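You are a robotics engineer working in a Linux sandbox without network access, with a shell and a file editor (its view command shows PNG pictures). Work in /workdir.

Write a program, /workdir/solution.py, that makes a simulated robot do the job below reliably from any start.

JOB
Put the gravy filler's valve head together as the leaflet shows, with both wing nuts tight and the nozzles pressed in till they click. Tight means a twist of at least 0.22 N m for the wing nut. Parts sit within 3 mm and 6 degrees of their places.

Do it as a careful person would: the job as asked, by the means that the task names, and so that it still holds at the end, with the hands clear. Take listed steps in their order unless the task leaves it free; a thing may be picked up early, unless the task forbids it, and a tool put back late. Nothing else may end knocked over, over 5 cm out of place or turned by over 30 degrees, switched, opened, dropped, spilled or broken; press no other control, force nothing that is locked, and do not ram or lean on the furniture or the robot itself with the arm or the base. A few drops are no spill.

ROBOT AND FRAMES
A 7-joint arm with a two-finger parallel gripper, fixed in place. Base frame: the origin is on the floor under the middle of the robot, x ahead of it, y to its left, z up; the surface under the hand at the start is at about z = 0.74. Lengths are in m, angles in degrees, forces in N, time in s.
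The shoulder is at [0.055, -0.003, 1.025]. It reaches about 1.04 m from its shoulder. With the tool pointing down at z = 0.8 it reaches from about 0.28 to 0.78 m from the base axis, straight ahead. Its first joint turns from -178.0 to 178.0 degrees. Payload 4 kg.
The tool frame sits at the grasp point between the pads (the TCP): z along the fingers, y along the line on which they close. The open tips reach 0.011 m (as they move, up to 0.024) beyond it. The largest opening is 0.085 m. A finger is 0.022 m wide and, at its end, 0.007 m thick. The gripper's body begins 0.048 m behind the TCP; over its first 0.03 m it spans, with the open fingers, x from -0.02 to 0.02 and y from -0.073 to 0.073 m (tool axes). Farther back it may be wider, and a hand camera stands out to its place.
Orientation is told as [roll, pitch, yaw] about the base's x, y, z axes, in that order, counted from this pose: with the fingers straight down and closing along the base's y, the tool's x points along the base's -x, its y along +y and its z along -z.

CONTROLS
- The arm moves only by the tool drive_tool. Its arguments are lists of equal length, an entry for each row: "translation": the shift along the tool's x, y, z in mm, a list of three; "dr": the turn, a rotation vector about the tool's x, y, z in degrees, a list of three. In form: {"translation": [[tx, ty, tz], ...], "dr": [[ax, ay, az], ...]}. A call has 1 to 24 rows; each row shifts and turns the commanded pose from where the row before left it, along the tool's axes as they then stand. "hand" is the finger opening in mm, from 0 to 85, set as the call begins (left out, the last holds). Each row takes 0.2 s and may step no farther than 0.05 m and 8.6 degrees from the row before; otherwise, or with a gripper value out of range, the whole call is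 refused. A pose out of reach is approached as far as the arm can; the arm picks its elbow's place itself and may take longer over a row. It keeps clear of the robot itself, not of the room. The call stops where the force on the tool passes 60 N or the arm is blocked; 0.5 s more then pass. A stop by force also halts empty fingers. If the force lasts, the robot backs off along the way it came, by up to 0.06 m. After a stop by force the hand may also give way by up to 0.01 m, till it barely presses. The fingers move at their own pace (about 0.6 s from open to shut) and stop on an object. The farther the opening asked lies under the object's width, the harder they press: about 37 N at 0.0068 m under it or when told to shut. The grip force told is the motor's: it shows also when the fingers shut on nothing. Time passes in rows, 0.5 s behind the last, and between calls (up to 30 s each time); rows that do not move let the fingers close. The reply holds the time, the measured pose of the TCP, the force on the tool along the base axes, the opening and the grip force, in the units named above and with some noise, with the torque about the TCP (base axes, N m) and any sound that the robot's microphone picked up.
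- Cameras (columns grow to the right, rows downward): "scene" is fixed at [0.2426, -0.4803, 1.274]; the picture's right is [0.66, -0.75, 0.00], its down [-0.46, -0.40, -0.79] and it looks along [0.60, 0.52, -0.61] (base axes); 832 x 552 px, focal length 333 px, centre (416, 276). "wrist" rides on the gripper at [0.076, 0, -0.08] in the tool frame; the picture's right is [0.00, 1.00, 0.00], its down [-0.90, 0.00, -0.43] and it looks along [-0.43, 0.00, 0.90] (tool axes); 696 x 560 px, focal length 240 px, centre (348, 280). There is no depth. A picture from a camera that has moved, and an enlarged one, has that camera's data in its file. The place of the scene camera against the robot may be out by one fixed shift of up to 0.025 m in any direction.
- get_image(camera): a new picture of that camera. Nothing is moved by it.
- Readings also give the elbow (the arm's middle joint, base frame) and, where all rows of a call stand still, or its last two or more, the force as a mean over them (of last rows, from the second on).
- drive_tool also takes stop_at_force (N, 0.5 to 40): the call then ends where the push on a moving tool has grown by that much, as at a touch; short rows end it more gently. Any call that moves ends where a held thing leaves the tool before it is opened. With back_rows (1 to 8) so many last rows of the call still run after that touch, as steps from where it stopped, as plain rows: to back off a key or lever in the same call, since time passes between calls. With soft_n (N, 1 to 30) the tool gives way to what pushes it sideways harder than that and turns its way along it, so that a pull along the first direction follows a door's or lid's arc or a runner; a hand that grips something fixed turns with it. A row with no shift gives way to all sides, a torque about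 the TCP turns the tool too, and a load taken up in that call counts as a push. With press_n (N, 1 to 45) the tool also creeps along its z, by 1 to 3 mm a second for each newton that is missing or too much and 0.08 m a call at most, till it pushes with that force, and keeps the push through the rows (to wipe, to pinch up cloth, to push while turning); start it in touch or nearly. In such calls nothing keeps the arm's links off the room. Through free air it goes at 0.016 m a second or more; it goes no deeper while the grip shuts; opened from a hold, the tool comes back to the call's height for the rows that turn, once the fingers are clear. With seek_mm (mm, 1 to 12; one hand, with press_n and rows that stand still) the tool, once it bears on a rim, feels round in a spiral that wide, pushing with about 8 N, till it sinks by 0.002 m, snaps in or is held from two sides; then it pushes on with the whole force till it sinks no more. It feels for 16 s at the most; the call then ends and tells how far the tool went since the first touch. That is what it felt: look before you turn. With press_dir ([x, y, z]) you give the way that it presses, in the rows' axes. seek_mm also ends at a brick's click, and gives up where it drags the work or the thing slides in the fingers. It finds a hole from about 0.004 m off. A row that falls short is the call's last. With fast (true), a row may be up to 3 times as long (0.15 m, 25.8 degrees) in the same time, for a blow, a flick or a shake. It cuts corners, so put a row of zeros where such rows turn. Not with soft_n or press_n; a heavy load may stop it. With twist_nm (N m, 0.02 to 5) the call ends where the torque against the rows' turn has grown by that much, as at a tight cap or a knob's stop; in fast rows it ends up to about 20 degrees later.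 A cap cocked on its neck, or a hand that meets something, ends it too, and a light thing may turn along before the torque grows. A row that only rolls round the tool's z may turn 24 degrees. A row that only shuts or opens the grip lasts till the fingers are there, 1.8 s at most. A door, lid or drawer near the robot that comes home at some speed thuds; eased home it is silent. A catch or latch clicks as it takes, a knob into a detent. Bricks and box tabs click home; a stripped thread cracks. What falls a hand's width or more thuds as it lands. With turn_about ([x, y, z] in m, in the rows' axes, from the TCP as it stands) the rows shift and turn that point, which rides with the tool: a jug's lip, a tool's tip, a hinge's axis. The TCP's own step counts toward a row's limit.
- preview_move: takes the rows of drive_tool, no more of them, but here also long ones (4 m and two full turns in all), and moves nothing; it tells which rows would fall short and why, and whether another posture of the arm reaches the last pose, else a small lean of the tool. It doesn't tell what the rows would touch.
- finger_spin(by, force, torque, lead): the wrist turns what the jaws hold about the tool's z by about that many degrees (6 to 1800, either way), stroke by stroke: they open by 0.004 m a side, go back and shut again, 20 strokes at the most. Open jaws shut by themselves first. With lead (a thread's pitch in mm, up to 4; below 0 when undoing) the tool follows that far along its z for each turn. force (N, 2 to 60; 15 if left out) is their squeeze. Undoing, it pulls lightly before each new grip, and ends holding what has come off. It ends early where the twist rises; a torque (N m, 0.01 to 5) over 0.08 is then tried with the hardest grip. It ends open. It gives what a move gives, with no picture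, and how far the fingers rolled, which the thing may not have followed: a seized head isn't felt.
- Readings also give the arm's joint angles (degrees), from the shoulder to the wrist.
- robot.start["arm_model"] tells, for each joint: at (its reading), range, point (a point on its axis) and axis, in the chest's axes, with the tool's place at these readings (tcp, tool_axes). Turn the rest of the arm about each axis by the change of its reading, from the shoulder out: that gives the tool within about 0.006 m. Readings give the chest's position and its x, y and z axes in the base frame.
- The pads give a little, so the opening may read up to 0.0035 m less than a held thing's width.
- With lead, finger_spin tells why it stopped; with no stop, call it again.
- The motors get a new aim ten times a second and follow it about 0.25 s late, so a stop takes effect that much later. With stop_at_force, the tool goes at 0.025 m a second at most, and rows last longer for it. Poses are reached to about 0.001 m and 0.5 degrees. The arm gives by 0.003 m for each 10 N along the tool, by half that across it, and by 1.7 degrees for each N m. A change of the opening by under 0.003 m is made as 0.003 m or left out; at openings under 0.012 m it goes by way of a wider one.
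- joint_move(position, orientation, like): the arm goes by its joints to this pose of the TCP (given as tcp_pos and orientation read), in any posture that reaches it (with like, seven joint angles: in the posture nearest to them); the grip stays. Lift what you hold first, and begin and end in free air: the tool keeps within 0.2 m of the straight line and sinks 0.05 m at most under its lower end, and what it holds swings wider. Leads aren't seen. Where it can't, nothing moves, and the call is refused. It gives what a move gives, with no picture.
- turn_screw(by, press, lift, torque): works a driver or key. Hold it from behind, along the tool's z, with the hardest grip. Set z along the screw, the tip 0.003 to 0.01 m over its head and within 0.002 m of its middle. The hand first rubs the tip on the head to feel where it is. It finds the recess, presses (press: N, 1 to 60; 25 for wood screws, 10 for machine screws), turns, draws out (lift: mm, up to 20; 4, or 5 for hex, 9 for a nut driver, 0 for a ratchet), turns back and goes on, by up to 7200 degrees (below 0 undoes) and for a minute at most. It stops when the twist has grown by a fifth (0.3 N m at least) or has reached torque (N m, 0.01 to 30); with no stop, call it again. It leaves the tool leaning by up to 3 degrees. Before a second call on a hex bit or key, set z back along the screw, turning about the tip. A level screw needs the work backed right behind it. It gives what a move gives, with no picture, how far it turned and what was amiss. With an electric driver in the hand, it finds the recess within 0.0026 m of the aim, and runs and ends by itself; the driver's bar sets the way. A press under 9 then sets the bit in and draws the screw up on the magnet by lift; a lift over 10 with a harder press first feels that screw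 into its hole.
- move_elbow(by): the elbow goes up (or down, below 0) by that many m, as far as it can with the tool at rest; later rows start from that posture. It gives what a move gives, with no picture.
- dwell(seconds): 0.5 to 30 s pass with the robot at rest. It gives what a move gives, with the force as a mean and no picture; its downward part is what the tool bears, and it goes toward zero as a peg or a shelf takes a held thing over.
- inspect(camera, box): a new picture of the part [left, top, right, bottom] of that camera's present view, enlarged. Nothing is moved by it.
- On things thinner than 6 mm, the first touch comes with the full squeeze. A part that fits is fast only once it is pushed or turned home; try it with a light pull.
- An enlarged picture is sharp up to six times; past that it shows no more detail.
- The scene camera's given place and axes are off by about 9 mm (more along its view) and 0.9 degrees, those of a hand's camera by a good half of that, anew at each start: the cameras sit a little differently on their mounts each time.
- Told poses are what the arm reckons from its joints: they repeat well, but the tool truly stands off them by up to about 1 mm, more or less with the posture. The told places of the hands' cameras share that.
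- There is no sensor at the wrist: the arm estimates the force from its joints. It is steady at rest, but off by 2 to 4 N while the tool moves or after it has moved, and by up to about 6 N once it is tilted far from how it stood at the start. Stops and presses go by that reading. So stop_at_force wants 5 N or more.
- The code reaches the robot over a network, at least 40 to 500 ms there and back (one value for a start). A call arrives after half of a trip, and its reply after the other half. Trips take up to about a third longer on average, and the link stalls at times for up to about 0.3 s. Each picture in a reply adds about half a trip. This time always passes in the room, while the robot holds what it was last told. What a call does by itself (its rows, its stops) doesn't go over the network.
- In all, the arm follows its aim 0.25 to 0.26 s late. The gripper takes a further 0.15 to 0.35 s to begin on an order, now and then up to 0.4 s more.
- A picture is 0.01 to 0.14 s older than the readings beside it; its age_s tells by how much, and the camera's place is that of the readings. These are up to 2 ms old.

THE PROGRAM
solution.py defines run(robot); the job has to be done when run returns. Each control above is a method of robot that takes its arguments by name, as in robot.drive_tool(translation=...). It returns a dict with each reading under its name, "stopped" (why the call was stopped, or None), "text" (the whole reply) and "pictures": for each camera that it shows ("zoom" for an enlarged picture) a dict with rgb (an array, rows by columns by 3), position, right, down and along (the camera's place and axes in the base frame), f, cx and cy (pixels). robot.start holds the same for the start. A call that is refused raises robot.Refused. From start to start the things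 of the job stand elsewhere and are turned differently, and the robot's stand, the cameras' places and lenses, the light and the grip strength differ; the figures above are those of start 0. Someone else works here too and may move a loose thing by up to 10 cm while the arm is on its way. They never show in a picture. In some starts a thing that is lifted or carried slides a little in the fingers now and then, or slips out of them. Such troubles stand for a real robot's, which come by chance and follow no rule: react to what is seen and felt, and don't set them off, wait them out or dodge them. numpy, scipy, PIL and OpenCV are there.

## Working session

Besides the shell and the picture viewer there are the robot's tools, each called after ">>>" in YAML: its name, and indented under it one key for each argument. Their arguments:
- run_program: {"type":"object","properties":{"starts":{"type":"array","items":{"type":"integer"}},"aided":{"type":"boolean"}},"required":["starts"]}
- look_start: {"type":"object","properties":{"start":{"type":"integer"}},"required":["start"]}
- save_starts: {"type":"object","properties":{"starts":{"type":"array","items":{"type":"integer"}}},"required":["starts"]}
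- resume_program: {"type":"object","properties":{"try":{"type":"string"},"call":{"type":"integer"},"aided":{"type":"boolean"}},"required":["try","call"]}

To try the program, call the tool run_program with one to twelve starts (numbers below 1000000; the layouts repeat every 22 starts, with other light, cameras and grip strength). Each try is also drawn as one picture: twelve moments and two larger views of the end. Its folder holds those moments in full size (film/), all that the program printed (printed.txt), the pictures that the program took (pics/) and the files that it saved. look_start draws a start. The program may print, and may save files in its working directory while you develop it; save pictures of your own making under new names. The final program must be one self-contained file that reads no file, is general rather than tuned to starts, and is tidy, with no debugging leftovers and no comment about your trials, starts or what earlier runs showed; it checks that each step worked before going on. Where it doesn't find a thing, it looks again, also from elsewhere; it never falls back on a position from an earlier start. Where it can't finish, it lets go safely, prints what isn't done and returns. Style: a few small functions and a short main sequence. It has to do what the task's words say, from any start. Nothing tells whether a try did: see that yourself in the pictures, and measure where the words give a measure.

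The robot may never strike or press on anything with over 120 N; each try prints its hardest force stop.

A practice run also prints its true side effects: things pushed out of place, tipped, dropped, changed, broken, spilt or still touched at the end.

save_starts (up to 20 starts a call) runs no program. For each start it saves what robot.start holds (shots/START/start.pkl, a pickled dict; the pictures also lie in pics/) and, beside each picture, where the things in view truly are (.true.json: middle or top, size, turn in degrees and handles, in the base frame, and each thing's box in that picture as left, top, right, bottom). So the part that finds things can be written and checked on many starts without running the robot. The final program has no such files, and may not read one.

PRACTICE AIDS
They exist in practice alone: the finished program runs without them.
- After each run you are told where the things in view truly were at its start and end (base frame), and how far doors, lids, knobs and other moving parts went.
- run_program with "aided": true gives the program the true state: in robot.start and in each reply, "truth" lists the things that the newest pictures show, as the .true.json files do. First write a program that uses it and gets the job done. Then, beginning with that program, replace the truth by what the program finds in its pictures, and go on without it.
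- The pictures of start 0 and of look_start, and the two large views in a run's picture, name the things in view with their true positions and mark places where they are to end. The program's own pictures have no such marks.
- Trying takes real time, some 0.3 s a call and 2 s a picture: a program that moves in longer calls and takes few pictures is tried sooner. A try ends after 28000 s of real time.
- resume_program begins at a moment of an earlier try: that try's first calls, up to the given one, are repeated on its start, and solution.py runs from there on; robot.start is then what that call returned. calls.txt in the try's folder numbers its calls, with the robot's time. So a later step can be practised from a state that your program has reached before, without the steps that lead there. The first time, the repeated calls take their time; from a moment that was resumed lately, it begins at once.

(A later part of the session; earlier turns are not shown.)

```bash
cd /workdir && cat src/40_things.py src/60_body.py src/65_bench.py
```

```text
# ---------------------------------------------------------------- telling the parts apart

PLAIN, YELLOW, RED, BLUE, GAUDY = range(5)


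@dataclass(eq=False)
class Kind:
    """A kind of part. Tilts are about its x, in degrees; `entry` is how far it slides into its place."""
    name: str
    shape: Shape
    hue: int
    waists: list
    entry: float
    rests: tuple = (0,)
    leans: tuple = ()
    round: bool = True
    reversible: bool = True
    texture: tuple = (0, 1)
    vague: float = 3.0   # how far the pictures may be out about its tilt

    @functools.cache
    def postures(self, tilt):
        """Its poses at this tilt on a level top at the origin, turned every way."""
        T = pose(turn(X, tilt))
        T = raised(T, -apply(T, self.shape.points)[:, 2].min())
        if tilt % 180 == 0:
            return T[None] if self.round else spun(T, 15, 180)
        return spun(T, 15, 180 if tilt == 90 and self.reversible else 360)

    def alike(self, T):
        """The poses that are as good as T, by the part's symmetry."""
        if self.round and angle(T[:3, 2], Z) % 179 > 1:
            level = unit(np.cross(Z, T[:3, 2]))
            T = pose(np.column_stack([np.cross(level, T[:3, 2]), level, T[:3, 2]]), T[:3, 3])
        spins = spun(np.eye(4), 15 if self.round else 180)
        return T @ (np.concatenate([spins, spins @ pose(turn(Y, 180))]) if self.reversible else spins)


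@dataclass(eq=False)
class Thing:
    shape: Shape
    T: np.ndarray
    kind: Kind = None
    score: float = 1.0

    @property
    def p(self):
        return self.T[:3, 3]

    @property
    def cloud(self):
        return apply(self.T, self.shape.cloud)


@dataclass
class Waist:
    """Where the pads may close: along y of the axes R, on a line along their z. A rough one only serves to shift a part."""
    width: float
    length: float
    middle: tuple = (0, 0, 0)
    weakness: float = 0.0
    R: np.ndarray = field(default_factory=lambda: np.eye(3))
    rough: bool = False


def ends(width, length):
    return Waist(width, length, weakness=1.5, R=turn(X, 90), rough=True)


SEATS = Kind("valve seat", SEAT, YELLOW, [Waist(30, 20), ends(22, 18)], 10, (0, 45, 90), (22, 68))
POPPETS = Kind("poppet", POPPET, PLAIN, [Waist(24, 8), Waist(10, 11, (0, 0, 11.5), 0.4), Waist(10, 11, (0, 0, -11.5), 0.4),
                                         ends(38, 6)], 14, (0, 62, 90), (30,), texture=(0, 0.45))
SPRINGS = Kind("spring", SPRING, PLAIN, [Waist(17.4, 24), ends(25, 14)], 14, (0, 90), (30, 60), texture=(0.75, 1), vague=8)
TUBES = Kind("sight tube", TUBE, PLAIN, [Waist(40, 48), ends(49, 36)], 12, (0, 90), (22, 45, 68), texture=(0, 0.2))
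COVERS = Kind("cover", COVER, BLUE, [Waist(48, 12, (x, 0, 0), abs(x) / 30) for x in (0, -25, 25)], 25,
              round=False, reversible=False, vague=1.5)
NUTS = Kind("wing nut", NUT, PLAIN, [Waist(42.3, 8, (0, 0, 7), R=turn(Z, 90)), Waist(18.7, 13, (0, 0, -5.5)),
                                     Waist(10.3, 7, (15.4, 0, 6.8), 0.5, turn(Y, 17) @ turn(Z, 90), True)],
            5, (0, 68, 90), (35, 115), round=False, reversible=False, vague=9)
NOZZLES = Kind("nozzle", NOZZLE, RED, [Waist(25, 14, (0, 0, -5)), Waist(16, 7.5, (0, 0, -16.7), 1), ends(44, 10)], 10,
               (0, 90), (30, 65, 110, 180), reversible=False)
SMALL_PARTS = SEATS, POPPETS, SPRINGS, TUBES, NUTS, NOZZLES


def hues(log):
    """The colour class of each pixel."""
    warm, green = log[..., 0] - log[..., 1], log[..., 1] - log[..., 2]
    return np.select([(warm > 0.5) & (green < 0.3), (warm < 0.35) & (green > 0.42), green < -0.35, warm > 0.35],
                     [RED, YELLOW, BLUE, GAUDY], PLAIN)


class Relief:
    """The heights of the table and of these things over a 1 mm grid, with the things widened by `margin`."""

    def __init__(self, table, things, margin=1):
        points = np.concatenate([thing.cloud for thing in things])
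        self.table = table
        self.corner = points[:, :2].min(0) - margin - 2
        self.map = np.full(np.int32(points[:, :2].max(0) + margin + 4 - self.corner), table, np.float32)
        np.maximum.at(self.map, self.cells(points), np.float32(points[:, 2]))
        self.map = cv2.dilate(cv2.morphologyEx(self.map, cv2.MORPH_CLOSE, None),
                              cv2.getStructuringElement(cv2.MORPH_ELLIPSE, (2 * margin + 1,) * 2))

    def cells(self, P):
        return tuple(np.clip(P[..., i] - self.corner[i] + 0.5, 0, self.map.shape[i] - 1).astype(np.int32) for i in (0, 1))

    def height(self, P):
        return self.map[self.cells(P)]

    def levels(self, point, reach):
        """Which of the usual tops (table, boards, body, cover in its place) lie near a point."""
        near = point + reach * np.array(list(itertools.product((-1, 0, 1), (-1, 0, 1), (0,))))
        tops = self.table + np.array([0, 18, 40, 101])
        return tops[(np.abs(self.height(near)[:, None] - tops) < 9).any(0)]

    def headroom(self, P):
        """How far the lowest of each set of points lies above the relief."""
        return (P[..., 2] - self.height(P)).min(-1)


def silhouette(view, shape, T, grow=0.0):
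    """A mask of the pixels that a shape's solids cover."""
    mask = np.zeros(view.free.shape, np.uint8)
    for solid in shape.solids:
        hull = cv2.convexHull(np.int32(view.project(apply(T, np.concatenate([p for p, _ in solid.edges]))).round()))
        cv2.fillConvexPoly(mask, hull, 1)
        cv2.polylines(mask, [hull], True, 1, 1 + round(2 * grow * view.scale(T[:3, 3])))
    return mask > 0


def hide(views, things, grow=1.0):
    """Take what these things cover out of the views."""
    for view, thing in itertools.product(views, things):
        view.free[silhouette(view, thing.shape, thing.T, grow)] = 0


def hide_edges(views, things):
    """Take the edges of these things out of the views."""
    for view, thing in itertools.product(views, things):
        P, D, shows = (a[0] for a in thing.shape.outline(thing.T[None], view.eye))
        dashes = view.project(np.stack([P - SPACING / 2 * D, P + SPACING / 2 * D], 1)[shows > 0.03])
        cv2.polylines(view.free, np.int32(dashes.round()), False, 0, round(2.2 * view.scale(thing.p)))


def likeness(views, kind, T):
    """How well the views show such a part at this pose, by its edges, its colour and its texture."""
    scores = []
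    for view in views:
        inner = view.project(apply(T, 0.85 * kind.shape.cloud[::7]))
        colour = np.mean(hues(sample(view.log, inner)) == kind.hue)
        gx, gy, _ = view.gradient(1.0)
        busy = np.mean(np.hypot(sample(gx, inner), sample(gy, inner))[:, 1] * view.scale(T[:3, 3]) > 0.06)
        odd = abs(busy - np.clip(busy, *kind.texture))
        scores.append(agreement(view, kind.shape, T, 0.75) * min(1, colour / 0.6) * max(0, 1 - odd / 0.4))
    return float(np.mean(scores)) * (1 + kind.shape.clear)


def guesses(view, ground, spot, leaning):
    """Likely parts within 32 mm of a spot, on any of the tops that are there."""
    edges = EdgeMap(view, np.r_[spot[:2], ground.table + 20], 80, 1.25)
    if np.sum(np.abs(edges.field[32:-32, 32:-32]) > 0.3) < 40:
        return
    colours = np.bincount(hues(edges.flat[64:-64:2, 64:-64:2]).ravel(), minlength=5)
    for level, kind in itertools.product(ground.levels(spot, 38), SMALL_PARTS):
        if colours[kind.hue] > 80:
            for tilt in kind.rests + kind.leans * leaning:
                poses = shifted(kind.postures(tilt), np.r_[spot[:2], level])
                for score, T in edges.search(kind.shape, poses, 32, 3):
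                    if score > 0.13 and level in ground.levels(T[:3, 3], 8):
                        yield Thing(kind.shape, T, kind, score)


def best_first(things):
    return sorted(things, key=lambda thing: -thing.score)


def distinct(rough):
    """The guesses worth a closer fit: the best few of each kind at each place."""
    kept = []
    for guess in best_first(rough):
        rivals = [other for other in kept if gap(guess.T, other.T) < 22]
        like = [other for other in rivals if other.kind is guess.kind]
        if (len(like) < 5 and all(apart(guess.T, other.T) > 6 for other in like)
                and all(guess.score > 0.7 * other.score for other in like)
                and all(guess.score > 0.4 * other.score for other in rivals)):
            kept.append(guess)
    return kept


def settled(views, ground, part):
    """The part's pose, set upright or flat and down on its top where the views allow it."""
    T, tilt = part.T, angle(part.T[:3, 2], Z)
    off = tilt - 90 * round(tilt / 90)
    if abs(off) < part.kind.vague:
        T = pose(turn(unit(np.cross(T[:3, 2], Z)), off) @ T[:3, :3], T[:3, 3])
    drop = min(apply(T, part.shape.points)[:, 2].min() - ground.levels(part.p, 15), key=abs, default=0)
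    return refine(views, part.shape, raised(T, -drop * (-7 < drop < 3)), (0.9, 0.6, 0.6), SLIDING)


def scan(views, ground, spots):
    """The parts that the views show around these spots. With one view, they are taken to rest as usual."""
    stereo = len(views) > 1
    firm = FREE if stereo else RESTING
    found = [part for view in views
             for part in distinct(guess for spot in spots for guess in guesses(view, ground, spot, stereo))]
    for part in found:
        part.T = refine(views, part.shape, part.T, firm=firm)
        usual = min(abs(angle(part.T[:3, 2], Z) - tilt) for tilt in (*part.kind.rests, 180)) < 9
        part.score = likeness(views, part.kind, part.T) * (1 if usual else 0.85)
    parts, taken = [], np.zeros(views[0].free.shape, bool)
    for part in best_first(part for part in found if part.score > 0.2):
        covers = silhouette(views[0], part.shape, part.T)
        sunk = np.mean(part.cloud[:, 2] < ground.height(part.cloud) - 3)
        if sunk < 0.25 and np.sum(covers & taken) < 0.35 * covers.sum():
            taken |= covers
            part.T = settled(views, ground, part)
            parts.append(part)
    return parts


# ---------------------------------------------------------------- finding the body

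# For each picture of the body: the hand's yaw and tilt, the distance, and how far aside it is seen.
ROUND_TRIP = [(0, 15, 330, 0), (-10, 10, 320, -0.7), (-60, 35, 280, -0.3), (-130, -10, 290, 0.4),
              (0, -20, 230, 0), (130, -10, 290, -0.4), (60, 35, 280, 0.3), (10, 10, 320, 0.7)]


class Trouble(Exception):
    """The job can't go on."""


def overview(camera, azimuth):
    """The pose and the point for a wide picture of the bench in this direction."""
    point = polar(680, azimuth, TABLE)
    return camera.over(point, 520, azimuth, 22, Z - 0.05 * X), point


def matches(view, shape, poses, reach, cell, count=1):
    return EdgeMap(view, poses[0, :3, 3], reach + 1.5 * shape.radius, cell).search(shape, poses, reach, count)


def find_body(camera):
    """A first pose for the valve body, from wide pictures to all sides if need be."""
    arm, ahead = camera.arm, heading(camera.arm.T[:3, 3])
    arm.jump(overview(camera, ahead)[0])
    for azimuth in np.clip(ahead + np.array([0, 45, -45, -90, 90]), -160, 160):
        T, point = overview(camera, azimuth)
        arm.travel(T, hand=85)
        view = camera.shoot(point, 1)
        score, T = max((matches(view, BODY, spun(pose(p=polar(r, azimuth + aside, TABLE)), 3, 180), 120, 2.5)[0]
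                        for r in (500, 680) for aside in range(-54, 55, 18)), key=first)
        if score > 0.42:
            return refine([view], BODY, T, (6, 4, 3, 2, 2), LEVEL)
    raise Trouble("the valve body is not to be seen")


def fit_body(view, guesses, *reaches):
    """The best fit of the body in one view, from these guesses: its agreement and its pose as the camera has it."""
    fits = [refine([view], BODY, T, reaches, (0.01, 0.01, 0.01, 1e3, 1e3, 5)) for T in guesses]
    return max(((agreement(view, BODY, T), inv(view.camera) @ T) for T in fits), key=first)


def calibrate(camera, body):
    """Picture the body from all round, to learn both its pose and the camera's; gives the pose."""
    views, fits, point = [], [], body[:3, 3] + 40 * Z
    for yaw, tilt, distance, aside in ROUND_TRIP:
        camera.arm.travel(camera.over(point, distance, heading(point) + yaw, tilt, Z - 0.2 * X + aside * Y))
        views.append(camera.shoot(point, distance / 125))
        guesses = [matches(views[-1], BODY, raised(body, up)[None], 35, 1.5)[0][1] for up in range(-18, 19, 6)]
        fits.append(fit_body(views[-1], guesses, 4, 3, 2, 2, 1.3, 0.9, 0.6))
    for reach in (3, 1.5, 1):
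        good = [(view, T) for view, (score, T) in zip(views, fits) if score > 0.45]
        if len(good) < 5:
            raise Trouble("the pictures of the valve body don't agree")
        body = camera.calibrate(good, body)
        for view in views:
            view.camera = view.told @ camera.error
        fits = [fit_body(view, [body], reach, reach, 0.9, 0.6) for view in views]
    return body if body[:3, 1] @ body[:3, 3] > 0 else body @ pose(turn(Z, 180))


def picture(camera, point, height, detail, aside=0.0):
    """A picture of a point from as nearly above as the arm gets, with `detail` pixels to the mm."""
    radius, azimuth = np.hypot(*point[:2]), heading(point)
    eye = polar(np.clip(radius, 450, 830 - height / 3), azimuth, TABLE + height) + aside * polar(1, azimuth + 90)
    T = hand_pose(azimuth, np.clip((radius - 480) / 14, 0, 30))
    camera.arm.travel(aloft(shifted(T, eye - apply(T, camera.mount[:3, 3]))), hand=85)
    return camera.shoot(point, detail / camera.whole.f * np.linalg.norm(eye - point))


# ---------------------------------------------------------------- what lies where

# In the body's frame: the middles of the pictures that cover the bench, and of the spots in each.
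TILES = np.array([(u, v, 15) for u in range(-475, 476, 190) for v in (-190, -30, 130, 290)[::(-1) ** (u % 4 // 2)]])
SPOTS = np.array([(u, v, 0) for u in (-63, 0, 63) for v in (-54, 0, 54)])


def spacing(a, b):
    """Level distance between points."""
    return np.linalg.norm((np.asarray(a) - b)[..., :2], axis=-1)


def locate(view, shape, T, span, reach, cell=2.5, firm=SLIDING):
    """The best fit of a shape within `reach` and `span` degrees of a pose."""
    poses = spun(pose(turn(Z, -span) @ T[:3, :3], T[:3, 3]), 1.5, 2 * span + 1)
    fits = [refine([view], shape, T, (2 * cell, cell, cell, 1.3, 0.9), firm)
            for _, T in matches(view, shape, poses, reach, cell, 6)]
    return best_first(Thing(shape, T, score=agreement(view, shape, T)) for T in fits)[0]


class Bench:
    """The furniture, the loose parts and the fitted ones, as last seen."""

    def __init__(self, camera, body):
        self.camera, self.arm, self.body, self.table = camera, camera.arm, Thing(BODY, body), body[2, 3]
        self.loose, self.fitted, self.failures, self.lost = [], [], [], body[:3, 3]
        view = self.overview()
        self.leaflet = locate(view, LEAFLET, body @ pose(turn(X, 60), (0, 260, 5)), 25, 130)
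        self.low = [locate(view, board, body @ pose(p=(x, 60, 0)), 30, 90) for board, x in zip(BOARDS, (-300, 300))]
        self.low += [Thing(MOUNTING, body), self.find_rest(*self.find_cover())]
        for tile in TILES:
            self.sweep(tile)

    def overview(self):
        T, point = overview(self.camera, heading(self.body.p))
        self.arm.travel(T, hand=85)
        view = self.camera.shoot(point, 1)
        hide([view], [self.body, *self.fitted])
        return view

    def relief(self, margin=1, leaving=(None,)):
        things = [self.body, Thing(LEAFLET_ROOM, self.leaflet.T), *self.low, *self.fitted,
                  *(part for part in self.loose if part not in leaving and part.score > 0.3)]
        return Relief(self.table, things, margin)

    def small(self):
        return [part for part in self.loose if part.kind is not COVERS]

    def find_cover(self):
        """The cover, and the close views that show it."""
        guess = self.body.T @ pose(p=(0, 140, 18))
        for span, reach in ((40, 100), (90, 200), (90, 300)):
            T = locate(self.overview(), COVER, guess, span, reach, firm=RESTING).T
            views = [picture(self.camera, T[:3, 3], 290, 2.0, aside) for aside in (-65, 65)]
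            hide(views, [self.body, *self.fitted])
            T = refine(views, COVER, locate(views[0], COVER, T, 6, 15, 1.5, FREE).T)
            cover = Thing(COVER, T, COVERS, likeness(views, COVERS, T))
            if cover.score > 0.35:
                self.loose = [*self.small(), cover]
                return cover, views
        raise Trouble("the cover is not to be seen")

    def find_rest(self, cover, views):
        """The stand under the cover. What shows of it is told from shadows by its colour."""
        view = views[0]
        hide([view], [cover], 2)
        view.log, view.slopes = view.log - view.log.mean(2, keepdims=True), {}
        under = pose(turn(Z, heading(cover.T[:3, 0])), np.r_[cover.p[:2], self.table])
        rest = locate(view, REST, under, 45, 50, 1.5)
        return rest if rest.score > 0.2 else Thing(REST, under)

    def update(self, views, spots, least, masked):
        """Replace what is known around these spots by the parts that the views show at least so well."""
        tall = [self.body, *self.fitted, *(part for part in self.loose if part.kind is COVERS)]
        for board in self.low[:2]:
            board.T = refine(views, board.shape, board.T, (3, 1.5, 0.9), (2, 2, 1e4, 1e7, 1e7, 3e4))
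        hide(views, [self.leaflet] + tall * masked)
        hide_edges(views, self.low + tall)
        seen = [part for part in scan(views, self.relief(leaving=self.small()), spots) if part.score > least
                and not any(other.kind is part.kind and gap(part.T, other.T) < 6 for other in self.fitted)]
        kept = [part for part in self.small() if np.abs(part.p - spots)[:, :2].max(1).min() > 29]
        self.loose = [part for part in self.loose if part.kind is COVERS]
        for part in best_first(seen) + kept:
            if all(spacing(part.p, other.p) > 12 for other in self.small()):
                self.loose.append(part)

    def sweep(self, tile, masked=True):
        view = picture(self.camera, apply(self.body.T, tile), 380, 2.0)
        self.update([view], apply(self.body.T, tile + SPOTS), 0.26, masked)

    def look(self, point):
        """See the parts at and beside a point from two sides; gives the views."""
        views = [picture(self.camera, point, 290, 3.0, aside) for aside in (-65, 65)]
        beside = [part.p for part in self.small() if 25 < spacing(part.p, point) < 70]
        self.update(views, np.array([point, *beside]), 0.35, False)
        return views

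    def promise(self, part):
        return part.score - 0.2 * sum(spacing(T[:3, 3], part.p) < 35 for T in self.failures)

    def find(self, kind):
        """A loose part of this kind, seen just now. If none is known, the bench is searched anew."""
        if kind is COVERS:
            return self.find_cover()[0]
        for offset in ((0, 0, 0), (95, 80, 0), (-95, -80, 0)):
            for tile in sorted(TILES + offset, key=lambda tile: spacing(apply(self.body.T, tile), self.lost)):
                while known := [part for part in self.loose if part.kind is kind]:
                    point = max(known, key=self.promise).p
                    self.look(point)
                    for part in best_first(self.loose):
                        if part.kind is kind and spacing(part.p, point) < 25:
                            return part
                    self.lost = point
                self.sweep(tile, masked=False)
        raise Trouble(f"no {kind.name} is left to be seen")

    def free_spot(self, part):
        """The roomiest place on the table between the robot and the body."""
        relief = self.relief(leaving=[part])
        room = ndimage.distance_transform_edt(relief.map <= self.table + 1)
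        spots = apply(self.body.T, [(u, v, 0) for u in range(-400, 401, 20) for v in range(-150, -69, 20)])
        return max(spots, key=lambda p: min(room[relief.cells(p)], 80) - 0.3 * abs(np.hypot(*p[:2]) - 540))
```

```bash
cd /workdir && cat solution.py dev/live.py dev/rec.py dev/util.py dev/t_plan.py; cat runs/019_start0/log.txt; cat runs/019_start3/log.txt
```

```text
import sys; sys.path.insert(0,'/workdir/dev')
from live import setup
def run(robot):
    m,r=setup(robot)
    cam=m.Camera(m.Arm(r)); bench=m.Bench(cam,m.calibrate(cam,m.find_body(cam)))
    import pickle
    for kind,xs,h in m.STEPS[:6]:
        m.fit(bench,kind,xs,h)
        pickle.dump(dict(error=cam.error,mount=cam.mount,body=bench.body.T),open('state.pkl','wb'))
"dev harness: runs src with logging wrappers"
import sys,time,pickle,os; sys.path.insert(0,'/workdir/dev')
import numpy as np, cv2
from util import load,draw
from rec import Rec
def setup(robot):
    m=load(); r=Rec(robot); r.truth={}; LOG=open('log.txt','w'); n=[0]
    def say(*a):
        LOG.write(f"c{r.n} "+' '.join(str(np.round(x,2).tolist() if isinstance(x,(np.ndarray,float,np.floating)) else x) for x in a)+'\n'); LOG.flush()
    m.say=say; m.rec=r
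    def note(rep):
        for t in rep.get('truth') or []:
            c=1000*np.array(t['centre']); r.truth={k:v for k,v in r.truth.items() if k[0]!=t['name'] or np.linalg.norm(np.array(k[1])-c)>14}; r.truth[(t['name'],tuple(c))]=t
    oi=r.inspect
    def insp(**k):
        rep=oi(**k); note(rep); r.last_truth=rep.get('truth') or []; return rep
    r.inspect=insp
    def true(kind,p):
        L=[t for t in r.last_truth if kind.name in t['name']]
        if not L: return ''
        t=min(L,key=lambda t:np.linalg.norm(1000*np.array(t['centre'])-p)); return f"true{(1000*np.array(t['centre'])-p).round(1).tolist()} t{t['tilt']}"
    m.true=true
    def wrap(o,name,after):
        f=getattr(o,name)
        def g(*a,**k):
            t=time.process_time(); res=f(*a,**k); after(res,time.process_time()-t,*a); return res
        setattr(o,name,g)
    tilt=lambda T:int(round(float(m.angle(T[:3,2],m.Z)))); down=lambda T:180-tilt(T)
    def snap(tag,view,items):
        n[0]+=1; cv2.imwrite(f'v{n[0]:03d}_{tag}.jpg',draw(view,items)[...,::-1])
    m.snap=snap; last={}
    wrap(m.Camera,'shoot',lambda v,t,*a:last.update(view=v))
    wrap(m,'agreement',lambda s,t,view,shape,T,*a:last.update(fit=(s,shape,T),best=max(last.get('best',(0,)),(s,shape,T),key=m.first)))
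    wrap(m,'close_up',lambda v,t,*a:last.update(cu=v,best=(0,)))
    wrap(m,'calibrate',lambda T,t,*a:say('body',T[:3,3],m.heading(T[:3,0]),f'{t:.0f}s'))
    wrap(m.Bench,'__init__',lambda _,t,b,*a:say('bench',f'{t:.0f}s',[round(x.score,2) for x in (b.leaflet,*b.low)],[(p.kind.name[:3],round(p.score,2)) for k in (*m.SMALL_PARTS,m.COVERS) for p in m.best_first(b.loose) if p.kind is k]))
    def found(p,t,b,k): say('FIND',k.name,p.p.round(),'t',tilt(p.T),'s',p.score,true(k,p.p),f'{t:.0f}s'); snap('find',last['view'],[(q.shape,q.T,(0,255,0) if q is p else (255,0,255)) for q in b.loose if m.spacing(q.p,p.p)<110]+[(q.shape,q.T,(0,255,255)) for q in b.low])
    wrap(m.Bench,'find',found)
    wrap(m,'plan',lambda x,t,*a:say(' plan',None) if x is None else say(' plan w',x[0].waist.width,'tilts',down(x[1].T@x[0].G),down(x[2].T@x[0].G),'open',x[1].opening,x[2].opening,'cost',x[1].cost,x[2].cost,'to',x[2].T[:3,3].round(),tilt(x[2].T),f'{t:.0f}s'))
    def took(h,t,b,g,st):
        s,shape,T=last['fit']; say(' take',h is not None,'agree',s,'moved',T[:3,3]-st.T[:3,3],'w',b.arm.width); snap('take',last['cu'],[(shape,T)])
    wrap(m,'take',took)
    def inh(h,t,cam,k,h0):
        s,shape,T=last['best']; seen=m.inv(last['cu'].tool)@T; v=m.Rotation.from_matrix(seen[:3,:3]@h0[:3,:3].T).as_rotvec(degrees=True)
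        tr=[x for x in r.last_truth if k.name in x['name']]; e=min((m.apply(m.inv(last['cu'].tool),1000*np.array(x['centre']))-h0[:3,3] for x in tr),key=np.linalg.norm,default=np.zeros(0))
        say(' hand',h is not None,'agree',s,'d',(seen-h0)[:3,3].round(1),'pitch',round(v[1],1),'true',e.round(1)); snap('hand',last['cu'],[(shape,T)])
    wrap(m,'in_hand',inh)
    wrap(m,'insert',lambda ok,t,b,k,h,e:say(' insert',ok,((b.arm.T@h)[:3,3]-e.T[:3,3]).round(1),b.arm.reply['contact_force'],'SEEK' if 'feel' in b.arm.reply['text'] or 'first touch' in b.arm.reply['text'] else ''))
    def inp(ok,t,b,k,T):
        s,shape,S=last['fit']; say(' placed',ok,'agree',s,(S-T)[:3,3].round(1),true(k,T[:3,3])); snap('placed',last['cu'],[(shape,S)])
    wrap(m,'in_place',inp)
    wrap(m,'set_down',lambda _,t,b,h,e:say(' set down'))
    wrap(m,'drag_plan',lambda x,t,*a:say(' DRAG',None if x is None else (down(x[0]),x[1].round().tolist()),f'{t:.0f}s'))
    wrap(m.Arm,'travel',lambda st,t,a,*r_:say(' TRAVEL STOP',st,a.T[:3,3].round()) if st else None)
    wrap(m.Arm,'jump',lambda st,t,a,*r_:say(' jump'))
    wrap(m.Bench,'sweep',lambda st,t,b,tile,*r_:say(' sweep',tile) if len(b.fitted) or b.failures else None)
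    return m,r
import time,pickle,sys
import numpy as np
class Rec:
    "robot proxy: logs every call to trace.txt"
    def __init__(s,r): s._r=r; s.start=r.start; s.Refused=r.Refused; s.f=open('trace.txt','w'); s.n=0; s.t0=time.time()
    def __getattr__(s,k):
        fn=getattr(s._r,k)
        def call(**kw):
            s.n+=1; r=fn(**kw)
            a={x:(len(y) if x=='translation' else np.round(y,2).tolist() if not isinstance(y,str) else y) for x,y in kw.items() if x!='dr'}
            if 'tcp_pos' in r:
                extra=[l for l in r['text'].split('\n') if l.split(':')[0] not in ('time_s','tcp_pos','orientation','contact_force','wrist_torque','width','gripper_force','joint angles','elbow','chest position','chest axes','mean force',"joints allow a turn about the tool's z of",'') and len(l)<300]
                s.f.write(f"{s.n} w{time.time()-s.t0:.0f} t{r['time_s']:.0f} {k} {a} p{np.round(1000*np.array(r['tcp_pos']),1).tolist()} o{r['orientation']} F{r['contact_force']} M{r['wrist_torque']} w{r['width']*1000:.1f} g{r['gripper_force']} q{np.round(r['joint angles']).astype(int).tolist()} {' | '.join(extra)}\n")
            else: s.f.write(f"{s.n} w{time.time()-s.t0:.0f} {k} {a} {r.get('text','')[:200] if k=='preview_move' else ''}\n")
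            s.f.flush(); return r
        return call
import glob,pickle,sys,types,time
import numpy as np, cv2
sys.path.insert(0,'/workdir/dev')
from mont import mont
np.set_printoptions(precision=2,suppress=True,linewidth=200)
def source(): return ''.join(open(f).read() for f in sorted(glob.glob('/workdir/src/*.py')))
def load():
    m=types.ModuleType('lib'); sys.modules['lib']=m
    open('/tmp/lib_src.py','w').write(source())
    exec(compile(source(),'/tmp/lib_src.py','exec'),m.__dict__); return m
def draw(view,items,zoom=1,crop=None,gamma=1):
    im=cv2.resize(view.rgb,None,fx=zoom,fy=zoom,interpolation=cv2.INTER_CUBIC)
    if gamma!=1: im=(255*(im/255)**gamma).astype(np.uint8)
    for it in items:
        shape,T=it[:2]; col=it[2] if len(it)>2 else (255,0,255)
        P,D,w=(a[0] for a in shape.outline(T[None],view.eye))
        for p,ww in zip((view.project(P)+0.5)*zoom-0.5,w):
            if ww>0.1 and abs(p).max()<9000: cv2.circle(im,(int(p[0]*16),int(p[1]*16)),12,col,-1,cv2.LINE_AA,4)
        if len(it)>3:
            p=view.project(T[:3,3])*zoom
            if abs(p).max()<9000: cv2.putText(im,it[3],(int(p[0])+12,int(p[1])-12),0,0.45,col,1,cv2.LINE_AA)
    if crop is not None:
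        c=view.project(crop[0])*zoom; h=int(crop[1]*view.scale(crop[0])*zoom)
        im=cv2.getRectSubPix(im,(2*h,2*h),(float(c[0]),float(c[1])))
        if len(crop)>2: im=cv2.resize(im,(crop[2],crop[2]),interpolation=cv2.INTER_AREA)
    return im
import json
def runpics(d,pat='zoom'):
    out=[]
    for f in sorted(glob.glob(f'/workdir/runs/{d}/pics/*{pat}.png')):
        p=json.load(open(f[:-4]+'.json')); p['rgb']=cv2.imread(f)[...,::-1].copy(); out.append(p)
    return out
class FakeCam:
    pass
def offline_cam(m,d):
    c=object.__new__(m.Camera); c.error=np.eye(4)
    s=int(d.split('start')[1]); st=pickle.load(open(f'/workdir/shots/{s}/start.pkl','rb'))
    a=m.Arm(types.SimpleNamespace(start=st)); c.__init__(a); return c
import os
def dataset(m,s):
    d=[x for x in glob.glob(f'/workdir/runs/*_start{s}') if os.path.exists(x+'/data.pkl')][0]
    D=pickle.load(open(d+'/data.pkl','rb')); cam=offline_cam(m,os.path.basename(d)); cam.error=D['error']; cam.mount=D['mount']
    def view(i):
        tag,p,w,T=D['log'][i]; return cam.view({**p,'rgb':cv2.imdecode(p['rgb'],1)},w)
    D['view']=view; D['cam']=cam
    D['idx']=lambda name:[i for i,l in enumerate(D['log']) if l[0]==name or (isinstance(l[0],tuple) and l[0][0]==name)]
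    return D
def furniture(m,s):
    f=pickle.load(open('/workdir/dev/furn.pkl','rb'))[s]; Th=m.Thing
    return [Th(m.BODY,f['body']),Th(m.LEAFLET,f['leaflet']),Th(m.COVER,f['cover']),Th(m.MOUNTING,f['body']),Th(m.BOARDS[0],f['b0']),Th(m.BOARDS[1],f['b1']),Th(m.REST,f['rest'])]
import sys; sys.path.insert(0,'/workdir/dev')
from util import *
m=load(); globals().update({k:v for k,v in m.__dict__.items() if not k.startswith('__')})
K={k.name:k for k in SMALL_PARTS}
def bench(s):
    F=furniture(m,s); b=object.__new__(Bench); b.body=F[0]; b.table=F[0].T[2,3]; b.leaflet=F[1]; b.low=[F[4],F[5],F[3],F[6]]; b.fitted=[]; b.failures=[]
    L=[Thing(K[n].shape,T,K[n],sc) for n,T,sc in pickle.load(open(f'/tmp/close{s}.pkl','rb'))]
    for k in SMALL_PARTS:
        for n,T,sc in pickle.load(open(f'/tmp/survey{s}.pkl','rb')):
            if n==k.name and sum(p.kind is k for p in L)<(2 if k is NUTS else 3) and all(spacing(p.p,T[:3,3])>15 for p in L): L.append(Thing(k.shape,T,k,sc))
    b.loose=L+[Thing(COVER,F[2].T,COVERS)]; return b
if __name__=='__main__':
  print([len(grips(k)) for k in (*SMALL_PARTS,COVERS)])
  for s in map(int,sys.argv[2:]):
    b=bench(s); line=''; t=time.time()
    for kind,xs,h in STEPS:
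        places=[b.body.T@pose(p=(x,0,h)) for x in xs]
        for part in [p for p in b.loose if p.kind is kind]:
            for n in range(3):
                T,E=targets(b,part,places); r=plan(part,T,E,[b.relief(mg,[part]) for _,mg,_ in FITS],[])
                tl=round(angle(part.T[:3,2],Z))
                if r is None: line+=f' [{kind.name[:3]} t{tl} r{np.hypot(*part.p[:2]):.0f} NONE {part.p.round()}]'; break
                if n==2 and gap(r[2].T,np.array(places)).min()>1: line+=' LOOP'
                g,a,e=r; goal=[P for P in places if gap(P,e.T)<1]; c=a.cost+e.cost-E[apart(T,e.T).argmin()]
                ta,te=angle(-(a.T@g.G)[:3,2],Z),angle(-(e.T@g.G)[:3,2],Z)
                if not goal or c>3.4: line+=f" {kind.name[:3]} {c:.1f}"+('' if goal else 'u' if angle(e.T[:3,2],Z)%179<2 else 'L')+(f"(t{tl} w{g.waist.width:.0f} {ta:.0f}/{te:.0f} o{a.opening-g.waist.width:.0f}/{e.opening-g.waist.width:.0f})" if c>3 else '')
                part.T=e.T
                if goal: break
            places=[P for P in places if P is not (goal[0] if r and goal else places[0])]
            b.loose.remove(part); b.fitted.append(part) if r and goal else None
    print(s,f'{time.time()-t:.0f}s',line,flush=True)
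c1  jump
c31 body [549.95, 0.26, 740.23] -90.0 12s
c115 bench 42s [0.74, 0.86, 0.86, 1.0, 0.53] [('val', 0.7), ('val', 0.62), ('val', 0.54), ('val', 0.27), ('pop', 0.58), ('pop', 0.57), ('pop', 0.26), ('spr', 0.56), ('spr', 0.56), ('spr', 0.41), ('sig', 1.0), ('sig', 0.89), ('sig', 0.65), ('sig', 0.37), ('sig', 0.31), ('sig', 0.3), ('sig', 0.28), ('sig', 0.28), ('sig', 0.27), ('sig', 0.26), ('win', 0.62), ('win', 0.51), ('noz', 0.74), ('noz', 0.55), ('noz', 0.37), ('cov', 0.72)]
c121 FIND valve seat [744.0, 173.0, 758.0] t 46 s 0.8 true[0.1, 0.2, -0.2] t46 3s
c121  plan w 30 tilts 16 30 open 42 42 cost 2.56 0.25 to [550.0, 0.0, 781.0] 0 11s
c1  jump
c31 body [549.95, -0.43, 740.44] -90.08 12s
c115 bench 34s [0.93, 0.89, 0.9, 1.0, 0.54] [('val', 0.78), ('val', 0.77), ('val', 0.76), ('pop', 0.68), ('pop', 0.62), ('pop', 0.44), ('spr', 0.69), ('spr', 0.6), ('spr', 0.52), ('sig', 0.94), ('sig', 0.79), ('sig', 0.56), ('sig', 0.32), ('sig', 0.32), ('sig', 0.28), ('sig', 0.28), ('sig', 0.27), ('sig', 0.27), ('sig', 0.26), ('win', 0.69), ('win', 0.55), ('win', 0.29), ('win', 0.28), ('noz', 0.77), ('noz', 0.74), ('noz', 0.74), ('cov', 0.75)]
c121 FIND valve seat [579.0, 275.0, 769.0] t 0 s 0.82 true[-0.4, 0.8, -0.4] t0 2s
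c121  plan w 30 tilts 0 0 open 42 42 cost 0.92 0.0 to [550.0, -0.0, 781.0] 0 3s
c129  take True agree 0.7 moved [-0.15, 0.47, 0.04] w 29.6
c134  hand True agree 0.9 d [0.2, -0.0, 0.1] pitch -0.1 true [0.4, -0.5, 1.1]
c136  insert True [-0.4, 0.3, 0.3] [0.2, 0.0, 1.1] 
c141  placed True agree 0.74 [0.0, 0.2, -0.0] true[0.1, 0.4, -0.4] t0
c147 FIND valve seat [677.0, 337.0, 769.0] t 0 s 0.82 true[-0.4, 0.9, -0.4] t0 1s
c147  plan w 30 tilts 0 0 open 42 42 cost 0.92 0.0 to [550.0, 56.0, 781.0] 0 2s
c151  take False agree 0.05 moved [-0.0, 0.0, -0.0] w 42.1
c157 FIND valve seat [614.0, 441.0, 751.0] t 0 s 0.8 true[-0.1, 1.0, -0.4] t0 2s
c157  plan w 30 tilts 0 0 open 42 42 cost 0.92 0.0 to [550.0, 56.0, 781.0] 0 2s
c165  take True agree 0.86 moved [-0.04, 0.14, -0.0] w 29.9
c169  hand True agree 0.9 d [-0.2, 0.0, 0.2] pitch -0.2 true [0.5, -0.6, 0.8]
c171  insert True [0.2, 0.1, 0.4] [-0.8, 0.2, 0.6] 
c176  placed True agree 0.78 [0.5, -0.4, 0.1] true[-0.0, 0.4, -0.4] t0
c185  sweep [-95, -30, 15]
c188  sweep [95, -30, 15]
c191  sweep [95, 130, 15]
c194  sweep [-95, 130, 15]
c197  sweep [-95, -190, 15]
c200  sweep [95, -190, 15]
c203  sweep [-285, -30, 15]
c209 FIND valve seat [612.0, 288.0, 769.0] t 0 s 0.79 true[0.2, 1.1, -0.4] t0 14s
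c209  plan w 30 tilts 0 0 open 42 42 cost 0.92 0.0 to [550.0, -56.0, 781.0] 0 1s
c217  take True agree 0.74 moved [-0.05, 0.47, 0.03] w 29.6
c222  hand True agree 0.9 d [0.2, -0.0, 0.3] pitch -0.1 true [0.5, 0.5, 0.7]
c224  insert True [0.2, -0.2, 0.5] [-0.3, 0.5, 4.6] 
c229  placed True agree 0.75 [0.3, 0.2, 0.0] true[0.1, 0.4, -0.4] t0
c235 FIND poppet [813.0, 382.0, 759.0] t 0 s 0.75 true[0.1, 0.5, -0.4] t0 2s
c235  plan w 10 tilts 22 22 open 22 22 cost 1.69 0.14 to [550.0, -0.0, 797.0] 0 4s
```

```bash
cd /workdir && tail -n 8 runs/019_start0/trace.txt | cut -c1-420; echo; tail -n 6 runs/019_start3/trace.txt | cut -c1-420; sed -n 140,186p runs/019_start3/trace.txt | cut -c1-330
```

```text
115 w230 inspect {'camera': 'wrist', 'box': [237.91, 114.21, 466.87, 298.44]} 
116 w234 t224 drive_tool {'translation': 18, 'hand': 85} p[685.9, 91.7, 929.7] o[0.0, 20.3, -167.1] F[0.9, -0.3, 2.7] M[0.09, 0.3, 0.02] w85.3 g0.1 q[31, 40, 42, 83, -40, 50, 34] 
117 w235 t226 dwell {'seconds': 0.8} p[685.9, 91.7, 929.7] o[0.1, 20.3, -167.2] F[0.9, -0.2, 2.7] M[0.08, 0.3, 0.01] w85.3 g0.1 q[31, 40, 42, 83, -40, 50, 34] 
118 w236 inspect {'camera': 'wrist', 'box': [197.85, 150.51, 395.93, 309.88]} 
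119 w237 t228 drive_tool {'translation': 4, 'hand': 85} p[656.3, 218.8, 929.4] o[0.1, 20.3, -167.1] F[2.4, 0.6, 1.6] M[0.03, 0.38, -0.01] w85.3 g0.0 q[47, 42, 46, 82, -37, 49, 19] 
120 w238 t229 dwell {'seconds': 0.8} p[656.7, 218.1, 929.8] o[0.0, 20.3, -167.2] F[2.6, 0.2, 1.5] M[0.06, 0.44, -0.04] w85.3 g0.0 q[47, 42, 45, 82, -37, 49, 19] 
121 w239 inspect {'camera': 'wrist', 'box': [308.01, 150.74, 506.09, 310.12]} 
122 w266 t248 drive_tool {'translation': 15, 'hand': 42} p[745.0, 171.1, 928.8] o[-4.5, -13.1, 120.1] F[0.2, 1.6, 0.9] M[-0.26, 0.05, 0.09] w42.5 g0.0 q[9, 72, 44, 3, -58, 106, -72] out of reach, approached as far as the arm can: row 14 (row 14: joint 4 at its end (1 is at the shoulder); short by 0.004 m and 2.0 degrees)

231 w489 t485 dwell {'seconds': 0.8} p[667.9, 241.7, 929.1] o[-0.3, 29.9, -155.1] F[0.1, 0.1, -1.0] M[0.01, -0.02, -0.01] w85.3 g0.1 q[46, 40, 43, 90, -53, 38, 45] 
232 w490 inspect {'camera': 'wrist', 'box': [209.97, 94.04, 382.15, 232.57]} 
233 w492 t487 drive_tool {'translation': 5, 'hand': 85} p[613.3, 359.2, 929.7] o[0.0, 29.6, -155.0] F[-0.8, -0.1, -1.0] M[-0.11, -0.23, -0.06] w85.3 g0.0 q[64, 42, 50, 88, -48, 38, 27] 
234 w493 t489 dwell {'seconds': 0.8} p[612.5, 359.3, 929.6] o[-0.1, 29.6, -155.0] F[-0.3, 0.0, -1.7] M[0.04, -0.23, -0.05] w85.3 g0.1 q[64, 42, 49, 89, -49, 38, 27] 
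235 w494 inspect {'camera': 'wrist', 'box': [316.13, 92.34, 488.3, 230.87]} 
236 w507 t500 drive_tool {'translation': 8, 'hand': 22} p[800.5, 378.9, 930.1] o[0.2, 23.1, -150.5] F[-0.9, 0.9, 1.0] M[-0.22, -0.11, -0.01] w21.6 g0.1 q[28, 74, 49, 2, -50, 82, 4] out of reach, approached as far as the arm can: row 8 (row 8: joint 4 at its end (1 is at the shoulder); short by 0.005 m and 1.0 degrees)
140 w297 t292 dwell {'seconds': 0.8} p[548.3, -1.3, 856.7] o[-0.3, 0.1, -90.3] F[-0.3, 0.0, -1.0] M[-0.05, -0.04, -0.02] w41.6 g0.1 q[15, 37, 25, 94, -19, 53, 106] 
141 w298 inspect {'camera': 'wrist', 'box': [273.85, 218.25, 432.05, 345.54]} 
142 w300 t296 drive_tool {'translation': 12, 'hand': 85} p[644.9, 249.0, 929.9] o[-0.1, 19.5, -153.7] F[-1.4, -0.4, -1.3] M[-0.01, -0.34, -0.05] w84.8 g0.0 q[43, 40, 37, 81, -35, 50, 29] 
143 w301 t298 dwell {'seconds': 0.8} p[644.8, 248.8, 929.9] o[-0.1, 19.5, -153.7] F[-1.5, -0.3, -1.4] M[-0.01, -0.36, -0.06] w84.8 g0.1 q[43, 40, 37, 81, -35, 50, 29] 
144 w302 inspect {'camera': 'wrist', 'box': [186.58, 150.77, 393.14, 316.97]} 
145 w303 t300 drive_tool {'translation': 4, 'hand': 85} p[588.3, 364.3, 930.0] o[0.1, 19.6, -153.8] F[0.0, -1.2, -1.2] M[0.17, -0.17, 0.04] w84.8 g0.0 q[59, 42, 41, 79, -33, 50, 14] 
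146 w304 t302 dwell {'seconds': 0.8} p[587.4, 365.5, 929.4] o[-0.1, 19.6, -153.7] F[-0.3, 0.3, -1.4] M[-0.03, -0.13, -0.05] w84.8 g0.1 q[58, 42, 41, 79, -33, 50, 14] 
147 w305 inspect {'camera': 'wrist', 'box': [306.08, 150.98, 512.64, 317.18]} 
148 w313 t309 drive_tool {'translation': 6, 'hand': 42} p[676.8, 337.5, 929.7] o[0.0, 0.0, -135.1] F[1.1, 0.8, 0.3] M[0.03, 0.32, -0.07] w42.1 g0.0 q[29, 72, 33, 3, -33, 106, 17] 
149 w315 t311 drive_tool {'translation': 2} p[677.1, 337.5, 844.2] o[0.0, 0.0, -135.1] F[0.0, -0.4, -1.4] M[0.09, -0.04, 0.12] w42.1 g0.0 q[36, 69, 34, 28, -32, 87, 25] 
150 w316 t313 dwell {'seconds': 0.8} p[677.1, 337.0, 844.4] o[0.0, 0.0, -135.1] F[0.4, 0.0, -0.9] M[0.01, 0.03, 0.05] w42.1 g0.1 q[36, 69, 34, 28, -32, 87, 25] 
151 w317 inspect {'camera': 'wrist', 'box': [271.15, 218.88, 429.67, 346.43]} 
152 w320 t317 drive_tool {'translation': 7, 'hand': 85} p[596.6, 349.4, 930.1] o[-0.1, 19.9, -144.5] F[0.2, 1.1, -0.6] M[-0.1, 0.1, -0.17] w84.8 g0.1 q[53, 40, 36, 80, -34, 49, 27] 
153 w322 t318 dwell {'seconds': 0.8} p[597.1, 348.6, 929.6] o[-0.1, 19.6, -144.5] F[0.2, 1.1, -1.7] M[-0.11, -0.01, -0.11] w84.8 g0.1 q[52, 40, 36, 80, -34, 50, 27] 
154 w323 inspect {'camera': 'wrist', 'box': [196.16, 158.1, 390.2, 314.22]} 
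155 w324 t321 drive_tool {'translation': 4, 'hand': 85} p[521.9, 454.0, 930.9] o[0.1, 19.7, -144.6] F[1.4, 0.2, -0.2] M[-0.05, 0.25, 0.12] w84.8 g0.1 q[68, 42, 40, 78, -32, 50, 12] 
156 w325 t322 dwell {'seconds': 0.8} p[521.5, 454.2, 930.4] o[-0.1, 19.7, -144.5] F[0.7, -0.2, -0.5] M[-0.01, 0.15, 0.05] w84.8 g0.1 q[68, 42, 40, 78, -32, 50, 12] 
157 w326 inspect {'camera': 'wrist', 'box': [307.6, 158.01, 501.64, 314.13]} 
158 w335 t332 drive_tool {'translation': 8, 'hand': 42} p[613.0, 439.8, 928.7] o[0.2, 0.5, -119.9] F[0.8, 0.9, -0.3] M[-0.11, 0.19, 0.07] w42.1 g0.0 q[39, 72, 36, 2, -36, 106, 22] 
159 w336 t334 drive_tool {'translation': 3} p[613.6, 441.6, 826.8] o[0.1, 0.0, -119.9] F[1.3, 0.0, -1.0] M[0.02, 0.18, -0.1] w42.1 g0.1 q[47, 72, 43, 27, -40, 88, 32] 
160 w338 t335 dwell {'seconds': 0.8} p[613.7, 441.3, 826.5] o[0.1, 0.0, -119.9] F[1.0, -0.3, -0.6] M[0.07, 0.15, -0.1] w42.1 g0.0 q[47, 72, 43, 27, -40, 88, 32] 
161 w339 inspect {'camera': 'wrist', 'box': [271.69, 219.5, 429.63, 346.58]} 
162 w341 t338 drive_tool {'translation': 8, 'stop_at_force': 8} p[614.3, 440.9, 787.1] o[0.1, -0.1, -119.9] F[-0.2, 0.2, 0.7] M[-0.05, -0.11, 0.11] w42.1 g0.1 q[47, 74, 42, 30, -40, 83, 33] 
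163 w342 t340 drive_tool {'translation': 4, 'stop_at_force': 8} p[613.8, 441.5, 777.1] o[0.1, 0.0, -119.9] F[1.1, 0.3, 0.3] M[0.01, 0.16, 0.1] w42.1 g0.2 q[47, 74, 41, 31, -40, 82, 33] 
164 w343 t342 drive_tool {'translation': 1, 'hand': 21.0} p[613.9, 441.4, 777.4] o[0.1, 0.0, -119.9] F[0.8, 0.0, 0.0] M[-0.03, 0.11, -0.03] w29.9 g29.8 q[47, 74, 41, 31, -40, 82, 33] 
165 w347 t346 drive_tool {'translation': 11, 'stop_at_force': 20} p[615.1, 440.5, 827.2] o[0.1, 0.0, -119.9] F[-0.1, 0.5, -0.8] M[-0.03, 0.01, 0.04] w29.9 g29.5 q[46, 72, 41, 27, -38, 88, 31] 
166 w351 t350 drive_tool {'translation': 14} p[550.3, 55.8, 929.5] o[0.0, -0.1, -90.0] F[1.1, 0.3, -0.5] M[0.03, 0.1, -0.03] w29.9 g29.2 q[35, 37, 48, 88, -28, 68, 108] 
167 w353 t351 drive_tool {'translation': 2} p[550.6, 55.3, 856.3] o[0.0, -0.1, -90.0] F[-0.2, 0.0, 0.2] M[0.03, 0.02, 0.01] w29.9 g29.0 q[33, 42, 44, 94, -33, 58, 112] 
168 w355 t353 dwell {'seconds': 0.8} p[550.5, 55.6, 856.4] o[0.0, -0.1, -90.0] F[0.3, 0.0, 0.2] M[0.03, 0.06, 0.01] w29.9 g28.9 q[33, 42, 44, 94, -33, 58, 112] 
169 w357 inspect {'camera': 'wrist', 'box': [246.8, 239.22, 455.79, 407.37]} 
170 w359 t356 drive_tool {'translation': 7, 'stop_at_force': 8} p[550.2, 55.5, 822.6] o[0.0, -0.1, -90.0] F[1.0, 0.2, -0.3] M[-0.08, 0.21, 0.04] w29.9 g29.1 q[32, 45, 42, 96, -35, 54, 113] 
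171 w363 t359 drive_tool {'translation': 12, 'stop_at_force': 6} p[550.2, 56.0, 807.6] o[0.0, -0.1, -90.0] F[-0.8, 0.2, 0.6] M[0.05, -0.17, 0.02] w29.9 g30.0 q[31, 46, 40, 96, -36, 52, 114] stopped in row 12: the force on the tool changed by as much as was asked; the commanded pose now lies on the row's line, as far along as the
172 w364 t360 drive_tool {'translation': 1} p[550.2, 56.0, 807.6] o[0.0, -0.1, -90.0] F[-0.7, 0.2, 0.4] M[0.06, -0.17, 0.02] w29.9 g29.1 q[31, 46, 40, 96, -36, 52, 114] 
173 w366 t362 drive_tool {'translation': 1, 'hand': 42.0} p[551.4, 55.5, 807.6] o[0.0, -0.1, -90.0] F[-0.1, 0.2, 0.7] M[-0.05, 0.02, 0.0] w42.1 g0.1 q[31, 46, 40, 96, -36, 52, 114] 
174 w367 t364 drive_tool {'translation': 4} p[550.8, 56.2, 857.9] o[0.0, -0.1, -90.0] F[0.6, 1.1, -1.5] M[-0.12, 0.15, 0.09] w42.1 g0.0 q[32, 41, 42, 94, -32, 58, 110] 
175 w368 t365 dwell {'seconds': 0.8} p[550.7, 56.1, 857.6] o[0.0, -0.1, -90.0] F[0.6, 1.1, -1.4] M[-0.13, 0.15, 0.09] w42.1 g0.1 q[32, 41, 42, 94, -32, 58, 110] 
176 w369 inspect {'camera': 'wrist', 'box': [270.72, 219.63, 427.69, 345.92]} 
177 w373 t370 drive_tool {'translation': 14, 'hand': 85} p[646.1, 247.7, 929.6] o[0.1, 19.7, -153.6] F[-0.4, -0.9, -0.7] M[0.14, -0.17, 0.07] w85.3 g0.0 q[52, 46, 56, 81, -51, 57, 39] 
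178 w374 t371 dwell {'seconds': 0.8} p[646.1, 247.7, 930.0] o[0.0, 19.7, -153.5] F[0.1, -1.4, -1.0] M[0.23, -0.11, 0.11] w85.3 g0.0 q[52, 46, 56, 81, -51, 57, 39] 
179 w375 inspect {'camera': 'wrist', 'box': [185.39, 151.79, 391.95, 317.99]} 
180 w377 t374 drive_tool {'translation': 4, 'hand': 85} p[588.4, 364.3, 929.8] o[0.3, 19.8, -153.5] F[-0.5, 0.1, -1.0] M[0.05, -0.15, 0.06] w85.3 g0.1 q[67, 48, 60, 80, -49, 57, 24] 
181 w378 t376 dwell {'seconds': 0.8} p[588.2, 364.5, 929.6] o[0.1, 19.7, -153.5] F[-0.3, -0.4, -0.8] M[0.11, -0.14, 0.07] w85.3 g0.0 q[66, 48, 59, 80, -49, 57, 25] 
182 w379 inspect {'camera': 'wrist', 'box': [304.67, 151.71, 511.23, 317.91]} 
183 w382 t380 drive_tool {'translation': 9, 'hand': 85} p[449.7, 81.2, 1033.3] o[-0.3, 3.5, -169.6] F[-0.4, 0.6, -0.4] M[-0.11, -0.06, 0.05] w85.3 g0.1 q[68, 23, 80, 98, -25, 75, 27] 
184 w383 t381 dwell {'seconds': 0.8} p[450.0, 81.5, 1033.3] o[-0.2, 3.4, -169.5] F[-0.3, 0.5, -0.4] M[-0.11, -0.05, 0.06] w85.3 g0.1 q[68, 23, 80, 98, -25, 75, 27] 
185 w384 inspect {'camera': 'wrist', 'box': [234.69, 91.59, 463.79, 275.92]} 
186 w388 t386 drive_tool {'translation': 5, 'hand': 85} p[450.0, -82.6, 1033.9] o[-0.1, 3.1, 169.9] F[0.1, 0.8, -0.2] M[-0.14, 0.04, 0.06] w85.3 g0.2 q[44, 24, 81, 98, -26, 76, 31] 
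```

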